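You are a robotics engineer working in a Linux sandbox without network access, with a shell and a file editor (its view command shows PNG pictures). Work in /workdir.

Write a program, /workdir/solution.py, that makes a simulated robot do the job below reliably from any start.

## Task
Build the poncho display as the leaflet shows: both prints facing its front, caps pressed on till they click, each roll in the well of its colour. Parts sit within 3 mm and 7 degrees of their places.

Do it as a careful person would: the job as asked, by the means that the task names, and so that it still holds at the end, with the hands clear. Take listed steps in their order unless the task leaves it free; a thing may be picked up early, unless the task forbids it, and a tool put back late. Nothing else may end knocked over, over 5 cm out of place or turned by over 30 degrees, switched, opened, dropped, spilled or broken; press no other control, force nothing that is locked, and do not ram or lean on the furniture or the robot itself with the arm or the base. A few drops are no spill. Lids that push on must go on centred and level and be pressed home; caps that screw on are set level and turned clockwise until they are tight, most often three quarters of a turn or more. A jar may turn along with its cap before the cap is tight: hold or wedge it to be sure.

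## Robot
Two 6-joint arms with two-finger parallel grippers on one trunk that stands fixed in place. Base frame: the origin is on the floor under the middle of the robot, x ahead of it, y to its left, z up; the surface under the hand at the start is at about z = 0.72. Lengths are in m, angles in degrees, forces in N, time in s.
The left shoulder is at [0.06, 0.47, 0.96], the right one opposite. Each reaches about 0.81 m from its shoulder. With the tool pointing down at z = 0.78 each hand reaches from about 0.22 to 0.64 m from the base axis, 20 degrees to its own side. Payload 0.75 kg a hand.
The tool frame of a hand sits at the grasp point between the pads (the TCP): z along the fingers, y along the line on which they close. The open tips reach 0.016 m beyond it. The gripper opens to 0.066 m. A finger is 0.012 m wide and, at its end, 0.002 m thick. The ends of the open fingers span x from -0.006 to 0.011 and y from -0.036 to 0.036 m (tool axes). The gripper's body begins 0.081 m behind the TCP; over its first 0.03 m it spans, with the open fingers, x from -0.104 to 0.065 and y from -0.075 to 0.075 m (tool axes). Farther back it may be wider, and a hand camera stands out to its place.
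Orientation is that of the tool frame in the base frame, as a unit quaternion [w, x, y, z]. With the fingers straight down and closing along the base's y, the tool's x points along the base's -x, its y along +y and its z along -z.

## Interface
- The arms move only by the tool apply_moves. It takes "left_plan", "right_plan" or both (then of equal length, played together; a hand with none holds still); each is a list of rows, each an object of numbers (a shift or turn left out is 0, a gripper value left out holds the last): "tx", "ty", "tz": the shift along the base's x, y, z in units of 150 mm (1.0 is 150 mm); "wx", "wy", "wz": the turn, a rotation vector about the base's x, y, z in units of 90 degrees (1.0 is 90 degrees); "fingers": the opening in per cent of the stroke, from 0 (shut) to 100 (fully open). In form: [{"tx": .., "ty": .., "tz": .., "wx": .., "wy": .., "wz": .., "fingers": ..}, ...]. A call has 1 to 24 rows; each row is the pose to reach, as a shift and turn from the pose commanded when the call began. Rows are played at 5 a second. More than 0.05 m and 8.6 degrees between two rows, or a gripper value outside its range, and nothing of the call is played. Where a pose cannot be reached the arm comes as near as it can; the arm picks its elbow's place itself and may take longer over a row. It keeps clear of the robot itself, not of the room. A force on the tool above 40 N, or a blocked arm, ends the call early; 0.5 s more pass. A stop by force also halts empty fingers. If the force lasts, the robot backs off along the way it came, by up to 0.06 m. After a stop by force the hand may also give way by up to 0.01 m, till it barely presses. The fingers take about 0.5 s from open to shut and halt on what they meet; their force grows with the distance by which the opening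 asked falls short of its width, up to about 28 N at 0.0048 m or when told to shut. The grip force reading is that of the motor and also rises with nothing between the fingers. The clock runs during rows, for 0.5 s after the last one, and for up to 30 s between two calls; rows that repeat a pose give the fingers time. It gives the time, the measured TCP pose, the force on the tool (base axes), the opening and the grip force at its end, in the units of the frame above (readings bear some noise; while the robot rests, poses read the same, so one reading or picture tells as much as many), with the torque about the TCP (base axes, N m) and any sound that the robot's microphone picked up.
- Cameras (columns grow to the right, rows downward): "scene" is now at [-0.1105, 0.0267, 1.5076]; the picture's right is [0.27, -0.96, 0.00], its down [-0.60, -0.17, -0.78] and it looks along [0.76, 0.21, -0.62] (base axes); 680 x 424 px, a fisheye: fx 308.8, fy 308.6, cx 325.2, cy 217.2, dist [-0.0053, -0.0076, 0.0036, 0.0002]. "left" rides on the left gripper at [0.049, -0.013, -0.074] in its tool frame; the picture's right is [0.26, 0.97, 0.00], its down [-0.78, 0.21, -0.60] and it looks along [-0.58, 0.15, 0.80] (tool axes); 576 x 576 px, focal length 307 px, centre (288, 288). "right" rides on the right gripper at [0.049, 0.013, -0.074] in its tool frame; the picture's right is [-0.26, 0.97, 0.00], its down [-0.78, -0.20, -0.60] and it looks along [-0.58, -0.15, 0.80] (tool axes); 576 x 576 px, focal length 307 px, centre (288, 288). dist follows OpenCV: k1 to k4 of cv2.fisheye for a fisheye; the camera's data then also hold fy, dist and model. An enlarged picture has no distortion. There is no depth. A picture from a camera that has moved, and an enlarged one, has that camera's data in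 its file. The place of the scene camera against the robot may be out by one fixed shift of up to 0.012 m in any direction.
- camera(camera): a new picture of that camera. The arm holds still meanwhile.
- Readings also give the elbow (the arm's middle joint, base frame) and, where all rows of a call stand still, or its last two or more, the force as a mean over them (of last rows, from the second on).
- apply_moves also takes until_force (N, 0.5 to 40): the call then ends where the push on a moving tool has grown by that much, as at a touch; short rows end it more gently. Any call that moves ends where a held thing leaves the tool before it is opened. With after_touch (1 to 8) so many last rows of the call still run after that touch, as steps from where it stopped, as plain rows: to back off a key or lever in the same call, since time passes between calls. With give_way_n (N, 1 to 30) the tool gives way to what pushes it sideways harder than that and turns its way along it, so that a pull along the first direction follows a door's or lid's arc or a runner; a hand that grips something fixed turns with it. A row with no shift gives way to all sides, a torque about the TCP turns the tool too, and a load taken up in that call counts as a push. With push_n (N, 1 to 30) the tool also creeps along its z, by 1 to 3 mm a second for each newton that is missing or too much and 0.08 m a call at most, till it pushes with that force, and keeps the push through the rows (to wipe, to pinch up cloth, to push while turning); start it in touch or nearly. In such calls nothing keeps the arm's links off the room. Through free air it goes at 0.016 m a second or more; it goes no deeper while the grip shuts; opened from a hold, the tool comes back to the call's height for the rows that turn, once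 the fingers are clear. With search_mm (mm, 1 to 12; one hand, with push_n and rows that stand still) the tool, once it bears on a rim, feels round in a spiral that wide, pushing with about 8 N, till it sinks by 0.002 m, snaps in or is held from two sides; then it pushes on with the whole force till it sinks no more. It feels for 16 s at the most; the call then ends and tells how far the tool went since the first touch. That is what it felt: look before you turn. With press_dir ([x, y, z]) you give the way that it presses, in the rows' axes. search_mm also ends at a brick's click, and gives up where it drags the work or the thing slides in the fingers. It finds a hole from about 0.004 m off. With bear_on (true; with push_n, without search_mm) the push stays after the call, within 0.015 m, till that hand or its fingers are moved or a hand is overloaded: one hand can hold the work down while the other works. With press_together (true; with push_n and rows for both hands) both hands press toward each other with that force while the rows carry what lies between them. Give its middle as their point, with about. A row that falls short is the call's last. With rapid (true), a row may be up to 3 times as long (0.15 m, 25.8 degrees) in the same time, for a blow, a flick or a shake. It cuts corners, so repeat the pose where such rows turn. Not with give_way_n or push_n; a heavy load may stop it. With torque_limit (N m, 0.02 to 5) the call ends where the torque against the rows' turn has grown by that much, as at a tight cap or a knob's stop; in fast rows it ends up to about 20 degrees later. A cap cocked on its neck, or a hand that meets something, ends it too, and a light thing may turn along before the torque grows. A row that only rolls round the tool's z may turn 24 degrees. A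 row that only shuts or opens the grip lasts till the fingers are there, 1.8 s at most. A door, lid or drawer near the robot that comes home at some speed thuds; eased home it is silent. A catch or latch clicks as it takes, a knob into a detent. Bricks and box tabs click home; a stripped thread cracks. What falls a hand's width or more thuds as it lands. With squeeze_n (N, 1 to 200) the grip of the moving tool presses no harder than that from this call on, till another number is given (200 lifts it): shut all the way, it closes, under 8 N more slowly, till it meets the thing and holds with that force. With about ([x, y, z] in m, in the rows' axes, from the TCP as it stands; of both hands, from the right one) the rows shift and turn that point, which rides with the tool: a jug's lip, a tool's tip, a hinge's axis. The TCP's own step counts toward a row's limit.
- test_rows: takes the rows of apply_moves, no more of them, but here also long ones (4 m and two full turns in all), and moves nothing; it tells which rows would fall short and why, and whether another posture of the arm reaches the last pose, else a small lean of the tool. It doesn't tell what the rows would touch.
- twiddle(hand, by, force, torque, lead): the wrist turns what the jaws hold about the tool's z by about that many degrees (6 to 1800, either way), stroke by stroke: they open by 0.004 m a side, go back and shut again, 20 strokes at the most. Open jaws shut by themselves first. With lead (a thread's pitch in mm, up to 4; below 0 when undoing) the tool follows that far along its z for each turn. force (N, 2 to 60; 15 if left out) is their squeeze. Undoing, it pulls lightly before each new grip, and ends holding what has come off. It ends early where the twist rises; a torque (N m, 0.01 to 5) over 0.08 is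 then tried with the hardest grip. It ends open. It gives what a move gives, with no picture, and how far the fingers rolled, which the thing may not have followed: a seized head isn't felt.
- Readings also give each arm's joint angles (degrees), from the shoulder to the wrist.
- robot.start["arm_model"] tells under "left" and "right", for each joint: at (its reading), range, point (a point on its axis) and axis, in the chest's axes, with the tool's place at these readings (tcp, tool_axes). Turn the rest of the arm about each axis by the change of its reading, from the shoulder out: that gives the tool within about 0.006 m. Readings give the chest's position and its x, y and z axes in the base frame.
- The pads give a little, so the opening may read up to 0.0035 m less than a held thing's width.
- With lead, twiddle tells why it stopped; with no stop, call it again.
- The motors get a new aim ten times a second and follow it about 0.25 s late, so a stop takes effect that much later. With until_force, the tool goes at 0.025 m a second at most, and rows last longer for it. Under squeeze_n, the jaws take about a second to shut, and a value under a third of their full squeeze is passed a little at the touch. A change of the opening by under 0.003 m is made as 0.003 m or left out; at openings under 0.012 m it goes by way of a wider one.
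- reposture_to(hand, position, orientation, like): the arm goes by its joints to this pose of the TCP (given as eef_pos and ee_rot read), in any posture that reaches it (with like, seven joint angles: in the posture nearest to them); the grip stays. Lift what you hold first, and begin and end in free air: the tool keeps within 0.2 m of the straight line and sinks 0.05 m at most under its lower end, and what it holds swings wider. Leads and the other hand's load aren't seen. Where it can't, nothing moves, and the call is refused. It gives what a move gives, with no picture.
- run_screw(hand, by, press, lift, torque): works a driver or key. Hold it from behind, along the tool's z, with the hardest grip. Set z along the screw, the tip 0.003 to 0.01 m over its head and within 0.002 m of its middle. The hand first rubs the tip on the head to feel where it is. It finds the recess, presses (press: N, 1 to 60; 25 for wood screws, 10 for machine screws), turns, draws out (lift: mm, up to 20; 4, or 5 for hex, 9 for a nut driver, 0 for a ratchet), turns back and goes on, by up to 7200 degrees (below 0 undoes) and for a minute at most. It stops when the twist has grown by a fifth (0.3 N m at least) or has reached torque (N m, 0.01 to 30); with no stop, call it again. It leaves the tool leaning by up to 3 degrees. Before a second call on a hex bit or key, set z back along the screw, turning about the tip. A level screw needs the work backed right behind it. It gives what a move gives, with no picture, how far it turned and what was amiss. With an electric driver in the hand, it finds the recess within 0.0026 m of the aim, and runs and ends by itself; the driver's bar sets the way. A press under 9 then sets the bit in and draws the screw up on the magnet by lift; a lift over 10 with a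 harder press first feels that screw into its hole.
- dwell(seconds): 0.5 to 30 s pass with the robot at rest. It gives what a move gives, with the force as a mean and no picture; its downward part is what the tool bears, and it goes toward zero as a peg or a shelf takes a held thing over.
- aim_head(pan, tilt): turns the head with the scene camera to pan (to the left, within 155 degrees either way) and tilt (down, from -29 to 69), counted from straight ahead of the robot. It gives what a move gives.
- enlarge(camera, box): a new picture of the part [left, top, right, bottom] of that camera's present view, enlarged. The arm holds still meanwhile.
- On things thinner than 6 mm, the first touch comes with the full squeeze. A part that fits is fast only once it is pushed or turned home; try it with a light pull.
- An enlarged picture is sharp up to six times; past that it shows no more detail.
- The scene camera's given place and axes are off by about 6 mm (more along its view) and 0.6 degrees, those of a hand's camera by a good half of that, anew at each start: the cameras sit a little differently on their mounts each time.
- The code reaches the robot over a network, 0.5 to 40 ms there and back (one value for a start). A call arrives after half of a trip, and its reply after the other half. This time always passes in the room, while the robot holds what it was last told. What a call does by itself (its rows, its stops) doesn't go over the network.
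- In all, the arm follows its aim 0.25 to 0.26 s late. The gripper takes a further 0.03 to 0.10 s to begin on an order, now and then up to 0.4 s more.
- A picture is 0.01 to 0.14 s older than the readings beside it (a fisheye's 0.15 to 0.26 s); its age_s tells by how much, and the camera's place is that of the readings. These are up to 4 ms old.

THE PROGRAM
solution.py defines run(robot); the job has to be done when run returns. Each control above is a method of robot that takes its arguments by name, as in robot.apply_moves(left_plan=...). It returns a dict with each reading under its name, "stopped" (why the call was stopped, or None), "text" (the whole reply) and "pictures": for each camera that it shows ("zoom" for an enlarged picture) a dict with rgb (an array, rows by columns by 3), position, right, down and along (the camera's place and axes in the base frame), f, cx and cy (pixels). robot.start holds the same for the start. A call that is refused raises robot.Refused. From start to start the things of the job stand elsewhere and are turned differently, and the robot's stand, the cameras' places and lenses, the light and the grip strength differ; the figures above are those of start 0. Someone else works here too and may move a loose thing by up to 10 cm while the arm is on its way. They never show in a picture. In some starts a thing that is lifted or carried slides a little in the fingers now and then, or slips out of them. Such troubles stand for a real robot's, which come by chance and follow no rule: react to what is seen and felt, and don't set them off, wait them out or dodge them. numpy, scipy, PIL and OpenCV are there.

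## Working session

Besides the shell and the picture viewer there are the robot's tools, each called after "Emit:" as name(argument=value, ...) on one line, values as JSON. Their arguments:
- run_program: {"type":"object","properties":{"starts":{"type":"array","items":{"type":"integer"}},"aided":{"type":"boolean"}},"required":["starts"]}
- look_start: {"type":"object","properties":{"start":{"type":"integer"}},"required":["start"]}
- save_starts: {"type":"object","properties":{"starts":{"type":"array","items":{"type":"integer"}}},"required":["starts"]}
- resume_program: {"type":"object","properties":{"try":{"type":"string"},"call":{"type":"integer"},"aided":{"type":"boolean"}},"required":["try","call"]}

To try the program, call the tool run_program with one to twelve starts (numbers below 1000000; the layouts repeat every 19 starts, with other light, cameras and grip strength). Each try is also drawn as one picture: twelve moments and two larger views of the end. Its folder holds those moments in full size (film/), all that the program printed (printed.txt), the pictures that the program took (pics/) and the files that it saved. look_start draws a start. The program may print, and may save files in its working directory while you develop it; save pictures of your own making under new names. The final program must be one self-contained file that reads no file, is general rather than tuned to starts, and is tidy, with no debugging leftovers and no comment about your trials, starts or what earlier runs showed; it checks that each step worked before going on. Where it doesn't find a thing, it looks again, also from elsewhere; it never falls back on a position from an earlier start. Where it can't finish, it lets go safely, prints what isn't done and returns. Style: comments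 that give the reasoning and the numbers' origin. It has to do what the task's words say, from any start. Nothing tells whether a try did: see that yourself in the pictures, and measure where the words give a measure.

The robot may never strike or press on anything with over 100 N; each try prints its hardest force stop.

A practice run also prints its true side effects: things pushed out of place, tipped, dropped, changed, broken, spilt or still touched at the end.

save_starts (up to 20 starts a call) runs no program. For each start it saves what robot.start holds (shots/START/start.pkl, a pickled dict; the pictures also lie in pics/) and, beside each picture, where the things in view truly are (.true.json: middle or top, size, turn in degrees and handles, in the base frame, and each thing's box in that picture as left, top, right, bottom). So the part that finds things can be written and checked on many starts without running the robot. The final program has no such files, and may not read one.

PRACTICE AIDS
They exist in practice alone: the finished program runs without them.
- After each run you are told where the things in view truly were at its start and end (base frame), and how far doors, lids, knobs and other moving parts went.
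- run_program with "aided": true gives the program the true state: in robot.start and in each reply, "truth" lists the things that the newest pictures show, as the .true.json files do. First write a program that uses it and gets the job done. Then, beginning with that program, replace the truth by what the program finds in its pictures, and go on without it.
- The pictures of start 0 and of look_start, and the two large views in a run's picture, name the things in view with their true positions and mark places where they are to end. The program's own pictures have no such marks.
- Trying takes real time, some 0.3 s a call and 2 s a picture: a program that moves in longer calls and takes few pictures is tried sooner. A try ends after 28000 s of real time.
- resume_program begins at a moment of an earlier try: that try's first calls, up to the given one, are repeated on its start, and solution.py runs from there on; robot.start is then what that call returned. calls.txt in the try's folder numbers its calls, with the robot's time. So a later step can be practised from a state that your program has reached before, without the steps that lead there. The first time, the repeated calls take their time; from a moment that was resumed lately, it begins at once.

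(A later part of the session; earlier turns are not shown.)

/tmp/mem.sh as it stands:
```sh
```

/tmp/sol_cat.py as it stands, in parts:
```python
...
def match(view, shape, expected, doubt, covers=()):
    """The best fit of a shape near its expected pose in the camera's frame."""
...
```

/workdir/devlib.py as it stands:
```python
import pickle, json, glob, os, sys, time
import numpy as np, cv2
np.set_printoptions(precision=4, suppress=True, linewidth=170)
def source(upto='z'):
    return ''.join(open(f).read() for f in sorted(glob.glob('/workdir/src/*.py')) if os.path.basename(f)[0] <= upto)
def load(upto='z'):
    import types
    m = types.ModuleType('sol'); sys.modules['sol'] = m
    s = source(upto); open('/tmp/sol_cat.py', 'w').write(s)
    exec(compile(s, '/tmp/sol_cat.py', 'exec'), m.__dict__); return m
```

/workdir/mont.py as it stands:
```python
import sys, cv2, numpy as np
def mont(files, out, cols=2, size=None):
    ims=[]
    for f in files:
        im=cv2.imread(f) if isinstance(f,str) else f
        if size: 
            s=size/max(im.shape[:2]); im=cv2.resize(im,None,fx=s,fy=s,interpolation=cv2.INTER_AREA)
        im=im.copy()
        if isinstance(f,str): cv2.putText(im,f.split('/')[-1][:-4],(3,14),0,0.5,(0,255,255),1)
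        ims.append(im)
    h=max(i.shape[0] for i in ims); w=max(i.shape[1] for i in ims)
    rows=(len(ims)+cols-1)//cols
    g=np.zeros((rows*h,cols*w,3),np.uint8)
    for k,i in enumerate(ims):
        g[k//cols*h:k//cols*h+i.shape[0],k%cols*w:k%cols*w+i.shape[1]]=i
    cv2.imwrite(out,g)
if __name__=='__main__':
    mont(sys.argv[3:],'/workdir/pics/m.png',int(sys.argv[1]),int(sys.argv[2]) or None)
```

```bash
cd /workdir; sed -n 381,660p runs/014_start24/dev.txt | grep -v "fit v\|^  File\|^    \|^Trace\|^$" | cut -c1-175 | sed 's/ dq \[[^]]*\]//; s/ [0-9.]*s cpu//' | awk 'NR>22' | head -100
```

```text
[173   303s]    l move 1.9s to [0.314, 0.004, 0.778] err [-0.3 -1.2  0.5] w=30.0 F=[1.3, -3.1, -7.6]
[175   303s] CONFIRM cap 29 grip [x1 z18 lean10 head-77] [ 5.  -0.2 17.1]
[177   311s]    l move 8.3s to [0.489, 0.129, 0.948] err [-1.  -0.5 -0.9] w=30.0 F=[0.4, -0.9, 4.4]
[178   312s]    l move 1.1s to [0.489, 0.127, 0.946] err [-0.5  0.1 -2.3] w=30.0 F=[-1.7, 1.1, 3.2]
[179   314s]    l move 1.4s to [0.49, 0.127, 0.939] err [-0.3 -0.5  0.4] w=30.0 F=[1.2, -2.0, 3.3]
[181   314s] CONFIRM cap 24 grip [x1 z18 lean10 head-75] [ 4.9 -0.3 17.7]
[181   314s] CONFIRM post 69
[182   316s]    l move 2.2s to [0.492, 0.128, 0.936] err [-0.  -0.1  0.6] w=30.0 F=[-11.7, 10.4, -3.0]
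[183   318s]    l move 1.9s to [0.492, 0.128, 0.926] err [-0.3  0.1 -0.1] w=30.0 F=[-2.5, 3.4, 4.5]
[183   318s] HEIGHT_OVER cap 1.0 rel [-0.1  0.3  0.9  0.  -0.2 -0.1]
[185   318s] CONFIRM cap 25 grip [x1 z18 lean10 head-74] [ 4.6 -0.3 17.8]
[185   318s] CONFIRM post 57
[185   318s] HEIGHT_OVER cap 0.8 rel [-0.2  0.2  0.8  0.  -0.  -0.1]
[186   320s] GRIP left 54 -> 54.0
[187   322s]    l move 2.2s to [0.485, 0.134, 0.974] err [ 1.2 -0.7  1. ] w=54.0 F=[0.9, -2.8, -5.3]
[189   322s] CONFIRM post 58
[189   322s] CONFIRM cap 45
[189   322s] SITS cap True [ -0.1  -0.2   1.3   0.1   0.1 120. ]
[190   324s]    l move 2.2s to [0.49, 0.13, 0.973] err [-0.1 -0.  -0.3] w=18.0 F=[-12.0, 11.0, -3.7]
[191   326s]    l move 2.2s to [0.49, 0.13, 0.943] err [ 1.3 -1.   1.9] w=18.5 F=[4.9, -3.6, 8.8]
[192   328s]    l push [ 0.  0. -3.] err [-0.8  1.4 -1.6] w=21.4 F=[-4.7, 3.6, 7.0]
[193   330s]    text: apply_moves ['stopped in row 4 (left hand): the held thing left the tool; the commanded pose is now the measured one'] 
[194   331s]    reposture left 0.7s moved [0.1 0.4 0.1]
[195   331s]    reposture right 0.8s moved [0. 0. 0.]
[195   331s] TROUBLE + np.arange(1, 4), DOWN))
<run_path>.Trouble: stopped in row 4 (left hand): the held thing left the tool; the commanded pose is now the measured one
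[196   332s] GRIP left 30 -> 29.8
[197   334s]    l move 1.9s to [0.486, 0.135, 0.983] err [ 0.3 -0.5  1.7] w=29.8 F=[6.1, -4.3, -3.8]
[199   334s] CONFIRM plinth 91
[199   334s] SITS cap True [ -0.1  -0.2   1.3   0.1   0.1 120. ]
[199   334s] SITS cap True [ -0.1  -0.2   1.3   0.1   0.1 120. ]
[200   337s]    l move 2.4s to [0.49, 0.13, 0.973] err [0.5 0.4 1.5] w=17.8 F=[-7.0, 5.5, -0.7]
[201   339s]    l move 2.2s to [0.49, 0.13, 0.943] err [ 0.4 -0.7  2.4] w=18.0 F=[1.8, -1.3, 6.3]
[202   340s]    l push [ 0.  0. -3.] err [0.  0.1 1.6] w=18.4 F=[1.2, -1.0, 9.9]
[203   342s]    l push [ 0.  0. -6.] err [-0.2  1.2  0.4] w=19.4 F=[4.9, -5.0, 15.2]
[204   343s]    l push [ 0.  0. -9.] err [-0.1  1.2  0.2] w=19.6 F=[-3.3, 2.2, 14.0]
[205   344s]    text: apply_moves ['heard: snap'] None
[205   344s]    l push [  0.   0. -12.] err [-0.2  1.6 -1.4] w=19.9 F=[7.9, -6.2, 22.5]
[206   347s]    text: apply_moves ['stopped in row 5 (left hand): the held thing left the tool; the commanded pose is now the measured one'] 
[207   348s]    reposture left 0.8s moved [ 0.   0.6 -0.1]
[208   349s]    reposture right 0.7s moved [0. 0. 0.]
[208   349s] TROUBLE e, 0, 5)[1:], DOWN))
<run_path>.Trouble: stopped in row 5 (left hand): the held thing left the tool; the commanded pose is now the measured one
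[209   350s] GRIP left 30 -> 30.1
[210   352s]    l move 2.0s to [0.487, 0.132, 0.981] err [ 1.  -0.   0.2] w=30.1 F=[5.7, -4.7, -3.8]
[212   352s] CONFIRM plinth 94
[212   352s] CHECKPOINT step9 cpu 76
[212   352s] STEP 10 fit_cap [1]
[214   352s] CONFIRM plinth 94
[214   352s] SITS cap False [-213.4  200.  -176.6    0.1    0.4  -90. ]
[214   352s] LEG cap cost 2.3 right home [x-0 z20 lean10 head-105]
[215   358s]    l move 5.6s to [0.279, 0.411, 1.094] err [ 0.3 -0.3 -0.5] w=30.1 F=[5.9, -2.0, 4.0]
[216   363s]    r move 5.4s to [0.292, -0.362, 0.798] err [ 0.9  0.5 -0.2] w=54.0 F=[2.6, 0.6, 3.0]
[218   363s] CONFIRM cap -37
[218   363s] LOSE cap at [0.29, -0.37, 0.729] yaw 0 tilt 0
[218   363s] TROUBLE Traceback (most recent call last):
<run_path>.Trouble: the cap is not where it should be
[219   365s] GRIP right 66 -> 66.0
[220   367s]    r move 2.0s to [0.294, -0.357, 0.833] err [-1.2  0.2 -0.3] w=66.0 F=[0.1, 0.7, -6.7]
[222   367s] CONFIRM plinth 92
[223   373s]    r move 6.0s to [0.279, -0.411, 1.094] err [ 0.3  0.3 -0.1] w=66.0 F=[1.8, 1.3, -6.3]
[224   373s] CONFIRM cap -38
[226   373s] FIND cap at [0.384, -0.365, 0.729] yaw 0 tilt 0
[226   373s] SITS cap False [-208.9  106.3 -177.     0.     0.3  -90. ]
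[226   373s] LEG cap cost 2.1 right home [x-0 z20 lean10 head-105]
[227   380s]    r move 6.6s to [0.386, -0.358, 0.798] err [-0.4 -0.7 -0.3] w=54.0 F=[0.2, 0.6, 4.1]
[229   380s] CONFIRM cap 50
[230   382s]    r move 2.4s to [0.383, -0.366, 0.749] err [ 1.  -0.1  0.4] w=54.0 F=[2.9, 1.8, 3.7]
[231   384s] GRIP right 0 -> 30.0
[232   386s]    r move 1.9s to [0.385, -0.366, 0.779] err [-0.7 -1.6 -0.2] w=30.0 F=[-0.8, 0.5, -7.8]
[234   386s] CONFIRM cap 26 grip [x-1 z20 lean10 head-105] [ 4.7  0.3 19.7]
[236   395s]    r move 8.7s to [0.49, -0.156, 0.95] err [-1.7  1.4  0.1] w=30.0 F=[-10.3, -7.2, -0.8]
[237   396s]    r move 1.2s to [0.49, -0.156, 0.948] err [ 0.1  1.6 -0.2] w=30.0 F=[-13.4, -8.0, -2.3]
[238   397s]    r move 1.3s to [0.49, -0.156, 0.941] err [0.3 0.3 1.3] w=30.0 F=[9.0, 7.0, -1.9]
[240   397s] CONFIRM cap 26 grip [x-0 z21 lean11 head-104] [ 5.   0.1 20. ]
[240   397s] CONFIRM post 71
[241   399s]    r move 2.2s to [0.49, -0.155, 0.938] err [-0.1 -0.2 -0.8] w=30.0 F=[-1.0, -2.9, 2.8]
[242   401s]    r move 1.7s to [0.49, -0.155, 0.928] err [ 0.3 -0.   0.4] w=30.0 F=[2.9, 1.7, 5.8]
[242   401s] HEIGHT_OVER cap 1.4 rel [-0.3  0.1  1.4  0.2  0.  -0. ]
[244   401s] CONFIRM cap 30 grip [x-0 z20 lean11 head-105] [ 5.   0.1 19.6]
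[244   401s] CONFIRM post 60
[244   401s] HEIGHT_OVER cap 1.9 rel [ 0.   0.6  1.9 -0.  -0.1 -0.3]
[245   403s] GRIP right 54 -> 54.0
[246   405s]    r move 2.2s to [0.489, -0.164, 0.978] err [ 0.1 -0.3 -0.9] w=54.0 F=[1.9, 1.7, -6.1]
[248   405s] CONFIRM post 61
[248   405s] CONFIRM cap 55
[248   405s] SITS cap True [-0.1 -0.1  1.1  0.4  0.  90. ]
[249   407s]    r move 1.9s to [0.489, -0.157, 0.974] err [0.7 0.2 0.1] w=18.0 F=[-14.4, -9.3, -4.3]
[250   410s]    r move 2.7s to [0.489, -0.158, 0.944] err [0.5 0.8 2. ] w=17.9 F=[3.2, 1.8, 7.0]
[251   411s]    r push [ 0.  0. -3.] err [ 0.5 -0.6  0.8] w=18.4 F=[-4.3, -2.6, 7.9]
[252   413s]    r push [ 0.  0. -6.] err [ 1.6 -1.4 -0.2] w=19.3 F=[8.0, 5.5, 17.8]
[253   414s]    text: apply_moves ['heard: snap'] None
[253   414s]    r push [ 0.  0. -9.] err [-0.4 -1.8 -1.9] w=19.6 F=[4.4, 2.2, 17.4]
[254   416s]    text: apply_moves ['stopped in row 5 (right hand): the held thing left the tool; the commanded pose is now the measured one'] 
[255   417s]    reposture left 0.7s moved [0. 0. 0.]
[256   418s]    reposture right 0.8s moved [0. 0. 0.]
[256   418s] TROUBLE , 0, 5)[1:], DOWN))
<run_path>.Trouble: stopped in row 5 (right hand): the held thing left the tool; the commanded pose is now the measured one
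[257   419s] GRIP right 29 -> 28.7
[258   421s]    r move 2.0s to [0.489, -0.164, 0.981] err [ 1.  -0.1 -0.6] w=28.7 F=[1.6, 1.3, -7.1]
```

```bash
cd /workdir; cat > lg.sh <<'EOF'
#!/bin/sh
# lg.sh RUN_START from_call to_call [fits]
awk -v a=$2 -v b=$3 '{ if (match($0,/^\[ *[0-9]+/)) c=substr($0,2,RLENGTH-1)+0; if (c>=a && c<=b) print }' runs/$1/dev.txt | grep -v "^  File\|^    \|^Trace\|^$\|^\^\|^<run_path" | { if [ -z "$4" ]; then grep -v "fit v"; else cat; fi; } | sed 's/ dq \[[^]]*\]//; s/ [0-9.]*s cpu//; s/  */ /g; s/\[ /[/g; s/, /,/g' | cut -c1-170
EOF
chmod +x lg.sh; ./lg.sh 014_start26 150 175 f | head -50; cat rep.py
```

```text
[150 165s] fit v64 s cap n=49 share=0.26 d=[1.8 3.8 0. -0. 0. -0. ] 0.1s
[150 165s] fit v64 s cap n=65 share=0.95 d=[-14.5 -8.6 -0.1 0. -0. 0. ] 0.1s
[150 165s] CONFIRM cap 29
[151 174s] l move 8.8s to [0.279,0.411,1.094] err [0.6 -0.1 -0. ] w=0.0 F=[7.5,-2.1,3.8]
[152 178s] r move 4.6s to [0.279,-0.411,1.094] err [0.4 -0.2 -0.7] w=0.0 F=[7.0,2.1,3.9]
[153 178s] fit v65 s sign n=387 share=0.55 d=[2.5 6.6 -0.4 1.2 0.2 -1.1] 0.5s
[153 178s] CONFIRM sign 18
[153 178s] SITS post False [421.7 -65.7 -20.9 0. -0.1 -92.7]
[153 178s] LEG post cost 4.6 right rest [x-0 z90 lean25 head180] -> [x0 z70 lean60 head90]
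[154 184s] r move 6.1s to [0.41,-0.207,0.864] err [-0.5 0.1 -0.2] w=46.0 F=[1.4,0.8,4.5]
[156 184s] fit v66 r post n=206 share=0.40 d=[0.2 4.4 1.5 -0.1 0.2 -1.9] 0.2s
[156 184s] fit v67 s post n=45 share=0.56 d=[5.2 6. 0.2 0.2 -0.2 2.6] 0.1s
[156 184s] fit v66 r post n=215 share=0.38 d=[-16. 8.9 -1.3 -0.2 0.1 9.3] 0.6s
[156 184s] fit v67 s post n=25 share=0.95 d=[9.8 12.7 -0. 0. 0. -0.7] 0.2s
[156 184s] CONFIRM post -18
[156 184s] LOSE post at [0.431,-0.208,0.729] yaw 180 tilt 0
[156 184s] TROUBLE ^^^^^^^^^^^^^^^^^^^^^^^^^^^^^^^^^^^^^^
[157 187s] GRIP right 58 -> 58.0
[158 189s] r move 1.9s to [0.394,-0.206,0.895] err [-0. -0.4 -1.2] w=58.0 F=[7.9,6.7,-5.2]
[159 189s] fit v68 s plinth n=559 share=0.75 d=[0.1 -0.2 -0.1 0. -0. -0. ] 0.1s
[160 189s] fit v69 s plinth n=559 share=0.97 d=[0. -0. 0. -0. -0. 0.] 0.2s
[160 189s] CONFIRM plinth 123
[160 189s] fit v68 s blue roll n=138 share=0.43 d=[-0.1 -0.1 -0.1 0. -0.1 -0. ] 0.0s
[161 189s] fit v70 s blue roll n=138 share=0.80 d=[-9.4 -6. -0. 0. -0. -0. ] 0.1s
[161 189s] CONFIRM blue roll 41
[162 193s] r move 4.5s to [0.279,-0.411,1.094] err [0.2 0.6 0.2] w=58.0 F=[1.6,2.0,-4.0]
[163 193s] fit v71 s post n=199 share=0.52 d=[6.9 9.5 -2.5 -0.7 2.3 1. ] 0.3s
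[163 193s] CONFIRM post 5
[163 193s] SITS post False [436.7 4.2 -21. 0. -0.1 -93.8]
[163 193s] LEG post cost 4.3 right rest [x0 z70 lean49 head-90] -> [x0 z70 lean60 head90]
[164 200s] r move 6.9s to [0.502,-0.256,0.832] err [-0.1 -0.5 -1.1] w=46.0 F=[1.6,-1.0,3.6]
[166 200s] fit v73 s post n=190 share=0.88 d=[-0.2 0.1 -0.2 0. 0.1 0.2] 0.1s
[166 200s] fit v72 r post n=163 share=0.72 d=[-1.3 -1.2 1.7 -0.2 -0.1 -0.9] 0.1s
[166 200s] CONFIRM post 108
[166 200s] fit v73 s post n=191 share=0.87 d=[-0.2 -0. -0.2 -0. 0. 0.6] 0.1s
[166 200s] fit v72 r post n=163 share=0.79 d=[0. -1.2 0.6 -0. -0. -0.8] 0.0s
[166 200s] fit v73 s post n=131 share=0.66 d=[0.1 0.3 -0. 0.1 -0. 0.9] 0.1s
[166 200s] fit v72 r post n=163 share=0.59 d=[-1.1 -0.8 0.4 -0.2 0. -0. ] 0.0s
[166 200s] fit v73 s post n=130 share=0.73 d=[0.1 -0.1 -0.2 -0. 0. 0.9] 0.1s
[166 200s] fit v72 r post n=112 share=0.75 d=[-0.7 1.1 0.5 0. 0.2 -0. ] 0.0s
[166 200s] fit v73 s post n=190 share=0.55 d=[-0.1 -0.2 -0.2 0. 0. 0.8] 0.1s
[166 200s] fit v72 r post n=112 share=0.75 d=[1.1 0.7 0.5 0.2 -0. -0.1] 0.0s
[166 200s] CONFIRM post 118
[167 203s] r move 3.1s to [0.504,-0.218,0.8] err [-0.9 0.2 -0.7] w=46.0 F=[-8.4,-3.6,5.0]
[168 205s] GRIP right 0 -> 20.8
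[169 207s] r move 1.9s to [0.505,-0.217,0.829] err [-0.5 -0. -0.8] w=20.8 F=[10.0,3.0,-8.0]
[171 207s] fit v75 s post n=174 share=0.83 d=[-0.5 0.3 0.9 0.2 0.1 0.6] 0.4s
[171 207s] fit v74 r post n=79 share=0.84 d=[0.9 -0.3 -0.3 -0.1 -0.7 -0.1] 0.1s
[171 207s] fit v75 s post n=174 share=0.83 d=[-0.5 0.3 1. 0.2 0.1 0.6] 0.2s
[171 207s] fit v74 r post n=78 share=0.86 d=[0.8 -0.3 -0.4 -0.1 -0.8 -0.1] 0.0s
from devlib import *
from mont import mont
S=load('f'); globals().update({k:v for k,v in S.__dict__.items() if not k.startswith('__')})
class Eye:
    def __init__(s,T): s.T=T
    def world(s): return s.T
def read(run):
    f=open(glob.glob(f'/workdir/runs/{run}*/dev.pkl')[0],'rb'); V={}; F=[]; M=[]
    while True:
        try: e=pickle.load(f)
        except Exception: break
        if e[0]=='view': V[e[1]]=e
        elif e[0]=='fit': F.append(e)
        else: M.append(e)
    return V,F,M
def mkview(e):
    rgb=cv2.imdecode(np.frombuffer(e[4],np.uint8),1)[...,::-1]
    return View(dict(rgb=np.ascontiguousarray(rgb),f=e[5],cx=e[6][0]+.5,cy=e[6][1]+.5),Eye(e[7]))
def covers_of(f): return [(Solid(c.astype(float),p.astype(float)),g) for c,p,g in f[9]]
def overlay(V,F,no,size=500,crop=False,name=None):
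    v=mkview(V[no]); k=size/v.size[0]; box=(0,0,v.size[0])
    fs=[f for f in F if f[1]==no and len(f[8]) and (name is None or name in f[2])]
    if crop and fs:
        p=v.trace(fs[-1][6],fs[-1][8].astype(float))[0]; r=np.ptp(p,axis=0).max()*.6+8; c=(p.min(0)+p.max(0))/2; box=(c[0]-r,c[1]-r,2*r); k=size/box[2]
    A=np.array([[k,0,(.5-box[0])*k-.5],[0,k,(.5-box[1])*k-.5]])
    src=v.rgb if k>=1 else cv2.GaussianBlur(v.rgb,(0,0),.4/k)
    im=cv2.warpAffine(src,A,(size,size),flags=cv2.INTER_LINEAR)
    for f in fs:
        p,n,_=v.trace(f[6],f[8].astype(float)); miss,ok=v.edge_near(p,n,2); ok&=np.abs(miss)<1.3
        for (x,y),o in zip(p@A[:,:2].T+A[:,2],ok): cv2.circle(im,(int(x*16),int(y*16)),14,(0,255,255) if o else (255,0,255),-1,cv2.LINE_AA,4)
    cv2.putText(im,f"v{no} "+' '.join(f"{f[2][:4]}{f[7]:.2f}" for f in fs),(3,14),0,.45,(255,255,0),1)
    return np.ascontiguousarray(im[...,::-1])
if __name__=='__main__':
    # rep.py run cols size v1 v2c run2:v3 ...
    run=sys.argv[1]; V,F,M=read(run); out=[]
    for a in sys.argv[4:]:
        if ':' in a: run,a=a.split(':'); V,F,M=read(run)
        out.append(overlay(V,F,int(a.rstrip('cn')),int(sys.argv[3]),a.endswith('c'),'none' if a.endswith('n') else None))
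    mont(out,'/workdir/pics/m.png',int(sys.argv[2]))
```

```bash
cd /workdir; ./lg.sh 014_start37 205 285 | head -90
```

```text
[205 315s] GRIP right 46 -> 45.8
[206 317s] r move 2.2s to [0.479,-0.217,0.843] err [0.1 -0.5 -0.9] w=45.8 F=[7.4,7.0,-8.8]
[208 317s] CONFIRM plinth 46
[208 317s] CONFIRM post 60
[208 317s] CONFIRM post 62
[208 317s] SITS post True [0.1 -0.2 0.6 0.1 0. -0.1]
[208 317s] CHECKPOINT step7 cpu 58
[208 317s] STEP 8 fit_sign []
[209 317s] SITS sign False [254.8 -31.7 -40.3 -0.1 -0.3 -88.2]
[209 317s] LEG sign cost 3.3 right home [x68 z120 lean44 head180 rolled]
[211 330s] r move 13.2s to [0.386,-0.332,0.886] err [0.9 0.7 -0.6] w=25.9 F=[-0.4,1.8,3.2]
[213 330s] CONFIRM sign 238
[214 333s] r move 2.9s to [0.416,-0.331,0.849] err [-1.2 -0.9 -0.6] w=25.9 F=[-7.4,-2.6,4.1]
[215 334s] GRIP right 0 -> 4.1
[216 337s] r move 3.0s to [0.415,-0.331,0.879] err [-0.6 0.5 -2.6] w=4.1 F=[2.0,3.7,-5.1]
[218 337s] CONFIRM sign 184 grip [x69 z120 lean44 head180 rolled] [-33.4 -0.4 134.3]
[221 352s] r move 14.9s to [0.524,-0.147,1.049] err [0.7 -1.3 -2.2] w=4.1 F=[-16.1,-7.1,-6.2]
[222 354s] r move 1.8s to [0.525,-0.153,1.039] err [0. 0.9 -2.6] w=4.1 F=[3.1,1.5,3.9]
[224 354s] CONFIRM sign 156 grip [x69 z120 lean48 head180 rolled] [-42.9 -0. 131.2]
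[224 354s] CONFIRM post 72
[224 354s] CONFIRM post 62
[227 360s] CONFIRM sign 43 grip [x68 z120 lean59 head-180 rolled] [-67.5 0.6 120.5]
[227 360s] CONFIRM post 66
[227 360s] CONFIRM post 41
[227 360s] HEIGHT_OVER sign 5.0 rel [14.4 -3.5 -19.5 0.5 -10.4 0.7]
[227 360s] HEIGHT_OVER sign 5.0 rel [14.4 -3.5 -19.5 0.5 -10.4 0.7]
[228 362s] r move 2.4s to [0.522,-0.143,1.025] err [0.3 0.6 -1. ] w=4.1 F=[2.3,1.7,-5.0]
[229 365s] r move 2.7s to [0.525,-0.157,1.039] err [0.4 -0.1 -1.9] w=4.1 F=[2.0,-0.4,4.3]
[231 365s] CONFIRM sign 158 grip [x70 z117 lean60 head180 rolled] [-67.3 0.1 119.1]
[231 365s] CONFIRM post 55
[231 365s] CONFIRM post 60
[234 371s] CONFIRM sign 84 grip [x72 z117 lean71 head180 rolled] [-86.1 0.1 106.9]
[234 371s] CONFIRM post 56
[234 371s] CONFIRM post 7
[234 371s] HEIGHT_OVER sign 6.0 rel [9.6 -2.1 -16.6 0.8 -9.5 0.9]
[234 371s] HEIGHT_OVER sign 6.0 rel [9.6 -2.1 -16.6 0.8 -9.5 0.9]
[235 374s] r move 2.7s to [0.523,-0.143,1.024] err [0.4 0.4 0.8] w=4.1 F=[3.3,1.0,-5.3]
[236 376s] r move 2.0s to [0.525,-0.148,1.045] err [-0. 1. -3.3] w=4.1 F=[2.6,0.0,4.3]
[238 376s] CONFIRM sign 195 grip [x70 z115 lean71 head180 rolled] [-86.5 0.1 103.4]
[238 376s] CONFIRM post 48
[238 376s] CONFIRM post 51
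[241 382s] CONFIRM sign 197 grip [x70 z115 lean71 head180 rolled] [-86.6 -0.2 103.5]
[241 382s] CONFIRM post 50
[241 382s] CONFIRM post 57
[241 382s] HEIGHT_OVER sign -14.2 rel [-0. -0.5 -15.1 -0.6 -0.4 0.1]
[242 384s] r move 2.3s to [0.524,-0.149,1.012] err [0.4 0.6 -3.8] w=4.1 F=[15.8,4.1,-2.8]
[242 384s] HEIGHT_OVER sign -5.5 rel [-0.1 0.1 -6.1 -0.1 -0.3 0.1]
[242 384s] HEIGHT_OVER sign -5.5 rel [-0.1 0.1 -6.1 -0.1 -0.3 0.1]
[243 388s] r move 3.9s to [0.524,-0.149,0.897] err [1.8 1.9 17.7] w=4.1 F=[-9.5,-3.5,20.2]
[243 388s] HEIGHT_OVER sign 20.7 rel [-4.8 3.4 17.3 0.5 1.4 -0.6]
[244 393s] r push [0. 0. -0.] err [1.6 3.6 17.4] w=4.1 F=[7.0,1.8,6.5]
[244 393s] HEIGHT_OVER sign 19.3 rel [-5.8 2.8 16.7 0.6 1.1 -0.1]
[245 397s] r push [0. 0. -0.] err [0.6 3.2 10.3] w=4.1 F=[9.4,2.9,0.8]
[245 397s] HEIGHT_OVER sign 9.2 rel [-3.6 1.7 8.6 0.8 0.2 0.3]
[247 397s] CONFIRM sign 158 grip [x70 z115 lean72 head-180 rolled] [-87.8 -0.5 102.6]
[247 397s] CONFIRM post 56
[247 397s] CONFIRM post 5
[247 397s] HEIGHT_OVER sign -114.9 rel [-1.2 1.9 -115.6 0.4 -0.3 0.6]
[248 400s] r move 2.6s to [0.523,-0.148,0.897] err [3.1 1.5 11.2] w=4.1 F=[7.5,0.8,12.2]
[248 400s] HEIGHT_OVER sign 12.5 rel [-3.5 4. 10.3 0.3 0.9 -0.2]
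[249 405s] r push [0. 0. -0.] err [1. 2.8 11.2] w=4.1 F=[10.5,1.8,3.7]
[249 405s] HEIGHT_OVER sign 11.7 rel [-4.2 2.7 10.1 1. 0.7 0.2]
[250 410s] r push [0. 0. -0.] err [0.7 3. 10.8] w=4.1 F=[6.9,0.7,3.0]
[250 410s] HEIGHT_OVER sign 9.8 rel [-3.6 2.4 9.2 1.2 0.3 0.4]
[252 410s] CONFIRM sign 163 grip [x70 z115 lean73 head180 rolled] [-89.6 -1.2 100.9]
[252 410s] CONFIRM post 59
[252 410s] CONFIRM post 27
[252 410s] HEIGHT_OVER sign -113.2 rel [-2.1 2.2 -115.1 0.8 -0.8 0.2]
[252 410s] HEIGHT_OVER sign -113.2 rel [-2.1 2.2 -115.1 0.8 -0.8 0.2]
[252 410s] HEIGHT_OVER sign -113.2 rel [-2.1 2.2 -115.1 0.8 -0.8 0.2]
[253 414s] r move 4.6s to [0.524,-0.145,1.033] err [-1.4 0.8 -2.9] w=4.1 F=[3.1,1.2,-8.0]
[254 416s] r move 2.0s to [0.523,-0.143,1.044] err [0.1 0.2 -4.4] w=4.1 F=[4.4,0.7,3.0]
[256 416s] CONFIRM sign 204 grip [x70 z115 lean73 head180 rolled] [-89.5 -0.3 100.4]
[256 416s] CONFIRM post 39
[256 416s] CONFIRM post 65
[259 422s] CONFIRM sign 200 grip [x70 z115 lean73 head180 rolled] [-89.3 -0.1 100.5]
[259 422s] CONFIRM post 49
[259 422s] CONFIRM post 64
[259 422s] HEIGHT_OVER sign -13.3 rel [-0.5 -0.2 -13.5 0.2 -0.1 0.1]
[260 424s] r move 2.1s to [0.525,-0.149,1.012] err [0.9 0.5 0.4] w=4.1 F=[-3.7,-0.4,-5.6]
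[260 424s] HEIGHT_OVER sign -1.4 rel [-0.1 0.9 -1.8 0.2 -0.2 0.2]
[260 424s] HEIGHT_OVER sign -1.4 rel [-0.1 0.9 -1.8 0.2 -0.2 0.2]
[261 428s] r move 4.2s to [0.525,-0.149,0.896] err [3.5 2. 20.5] w=4.1 F=[0.0,-1.4,19.0]
[261 428s] HEIGHT_OVER sign 24.6 rel [-5.5 4.8 20.5 0.1 1.7 -1. ]
[262 433s] r push [0. 0. -0.] err [0.6 4.3 14.5] w=4.1 F=[10.1,2.4,4.3]
[262 433s] HEIGHT_OVER sign 15.8 rel [-6.1 2.2 13.7 0.9 0.9 0.1]
[263 438s] r push [0. 0. -0.] err [1.3 4.4 14.5] w=4.1 F=[9.1,1.0,6.3]
[263 438s] HEIGHT_OVER sign 15.4 rel [-6. 2.8 13.4 0.9 0.8 0.1]
[265 438s] CONFIRM sign 157 grip [x70 z115 lean75 head180 rolled] [-92.3 -1.7 97.9]
[265 438s] CONFIRM post 60
```

```bash
cd /workdir && ls && wc -l src/* && cat build.sh && pkill -f mem.sh; ls runs | tail -20
```

```text
__pycache__
a1.py
a2.py
a5.py
a6.py
build.sh
cal.pkl
col.py
dev.py
devlib.py
dry.py
e1.py
e2.py
e3.py
e4.py
e5.py
explib.py
fake.py
kin.py
lg.sh
mont.py
pics
plot.py
rect.py
rep.py
runs
shots
solution.py
src
src_013
start0
t1.py
t10.py
t11.py
t2.py
t3.py
t4.py
t5.py
t6.py
t7.py
t8.py
t9.py
use.sh
vis0.py
x1.py
x2.py
x3.py
   269 src/a_geometry.py
   142 src/b_shapes.py
   241 src/c_vision.py
   143 src/d_belief.py
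   175 src/e_arm.py
   255 src/f_scene.py
   336 src/g_plan.py
   336 src/h_handling.py
   181 src/i_fitting.py
   195 src/j_job.py
  2273 total
#!/bin/sh
# build.sh            -> final program;   build.sh X.py -> with dev hooks and experiment X.py
cd /workdir
if [ -z "$1" ]; then cat src/*.py > solution.py; else cat src/*.py dev.py "$1" > solution.py; fi
python3 -m py_compile solution.py && wc -l solution.py
010_start5
011_start18
011_start5
011_start7
012_start13
012_start5
012_start9
013_start1
013_start13
013_start18
013_start2
013_start5
014_start19
014_start22
014_start23
014_start24
014_start26
014_start33
014_start35
014_start37
```

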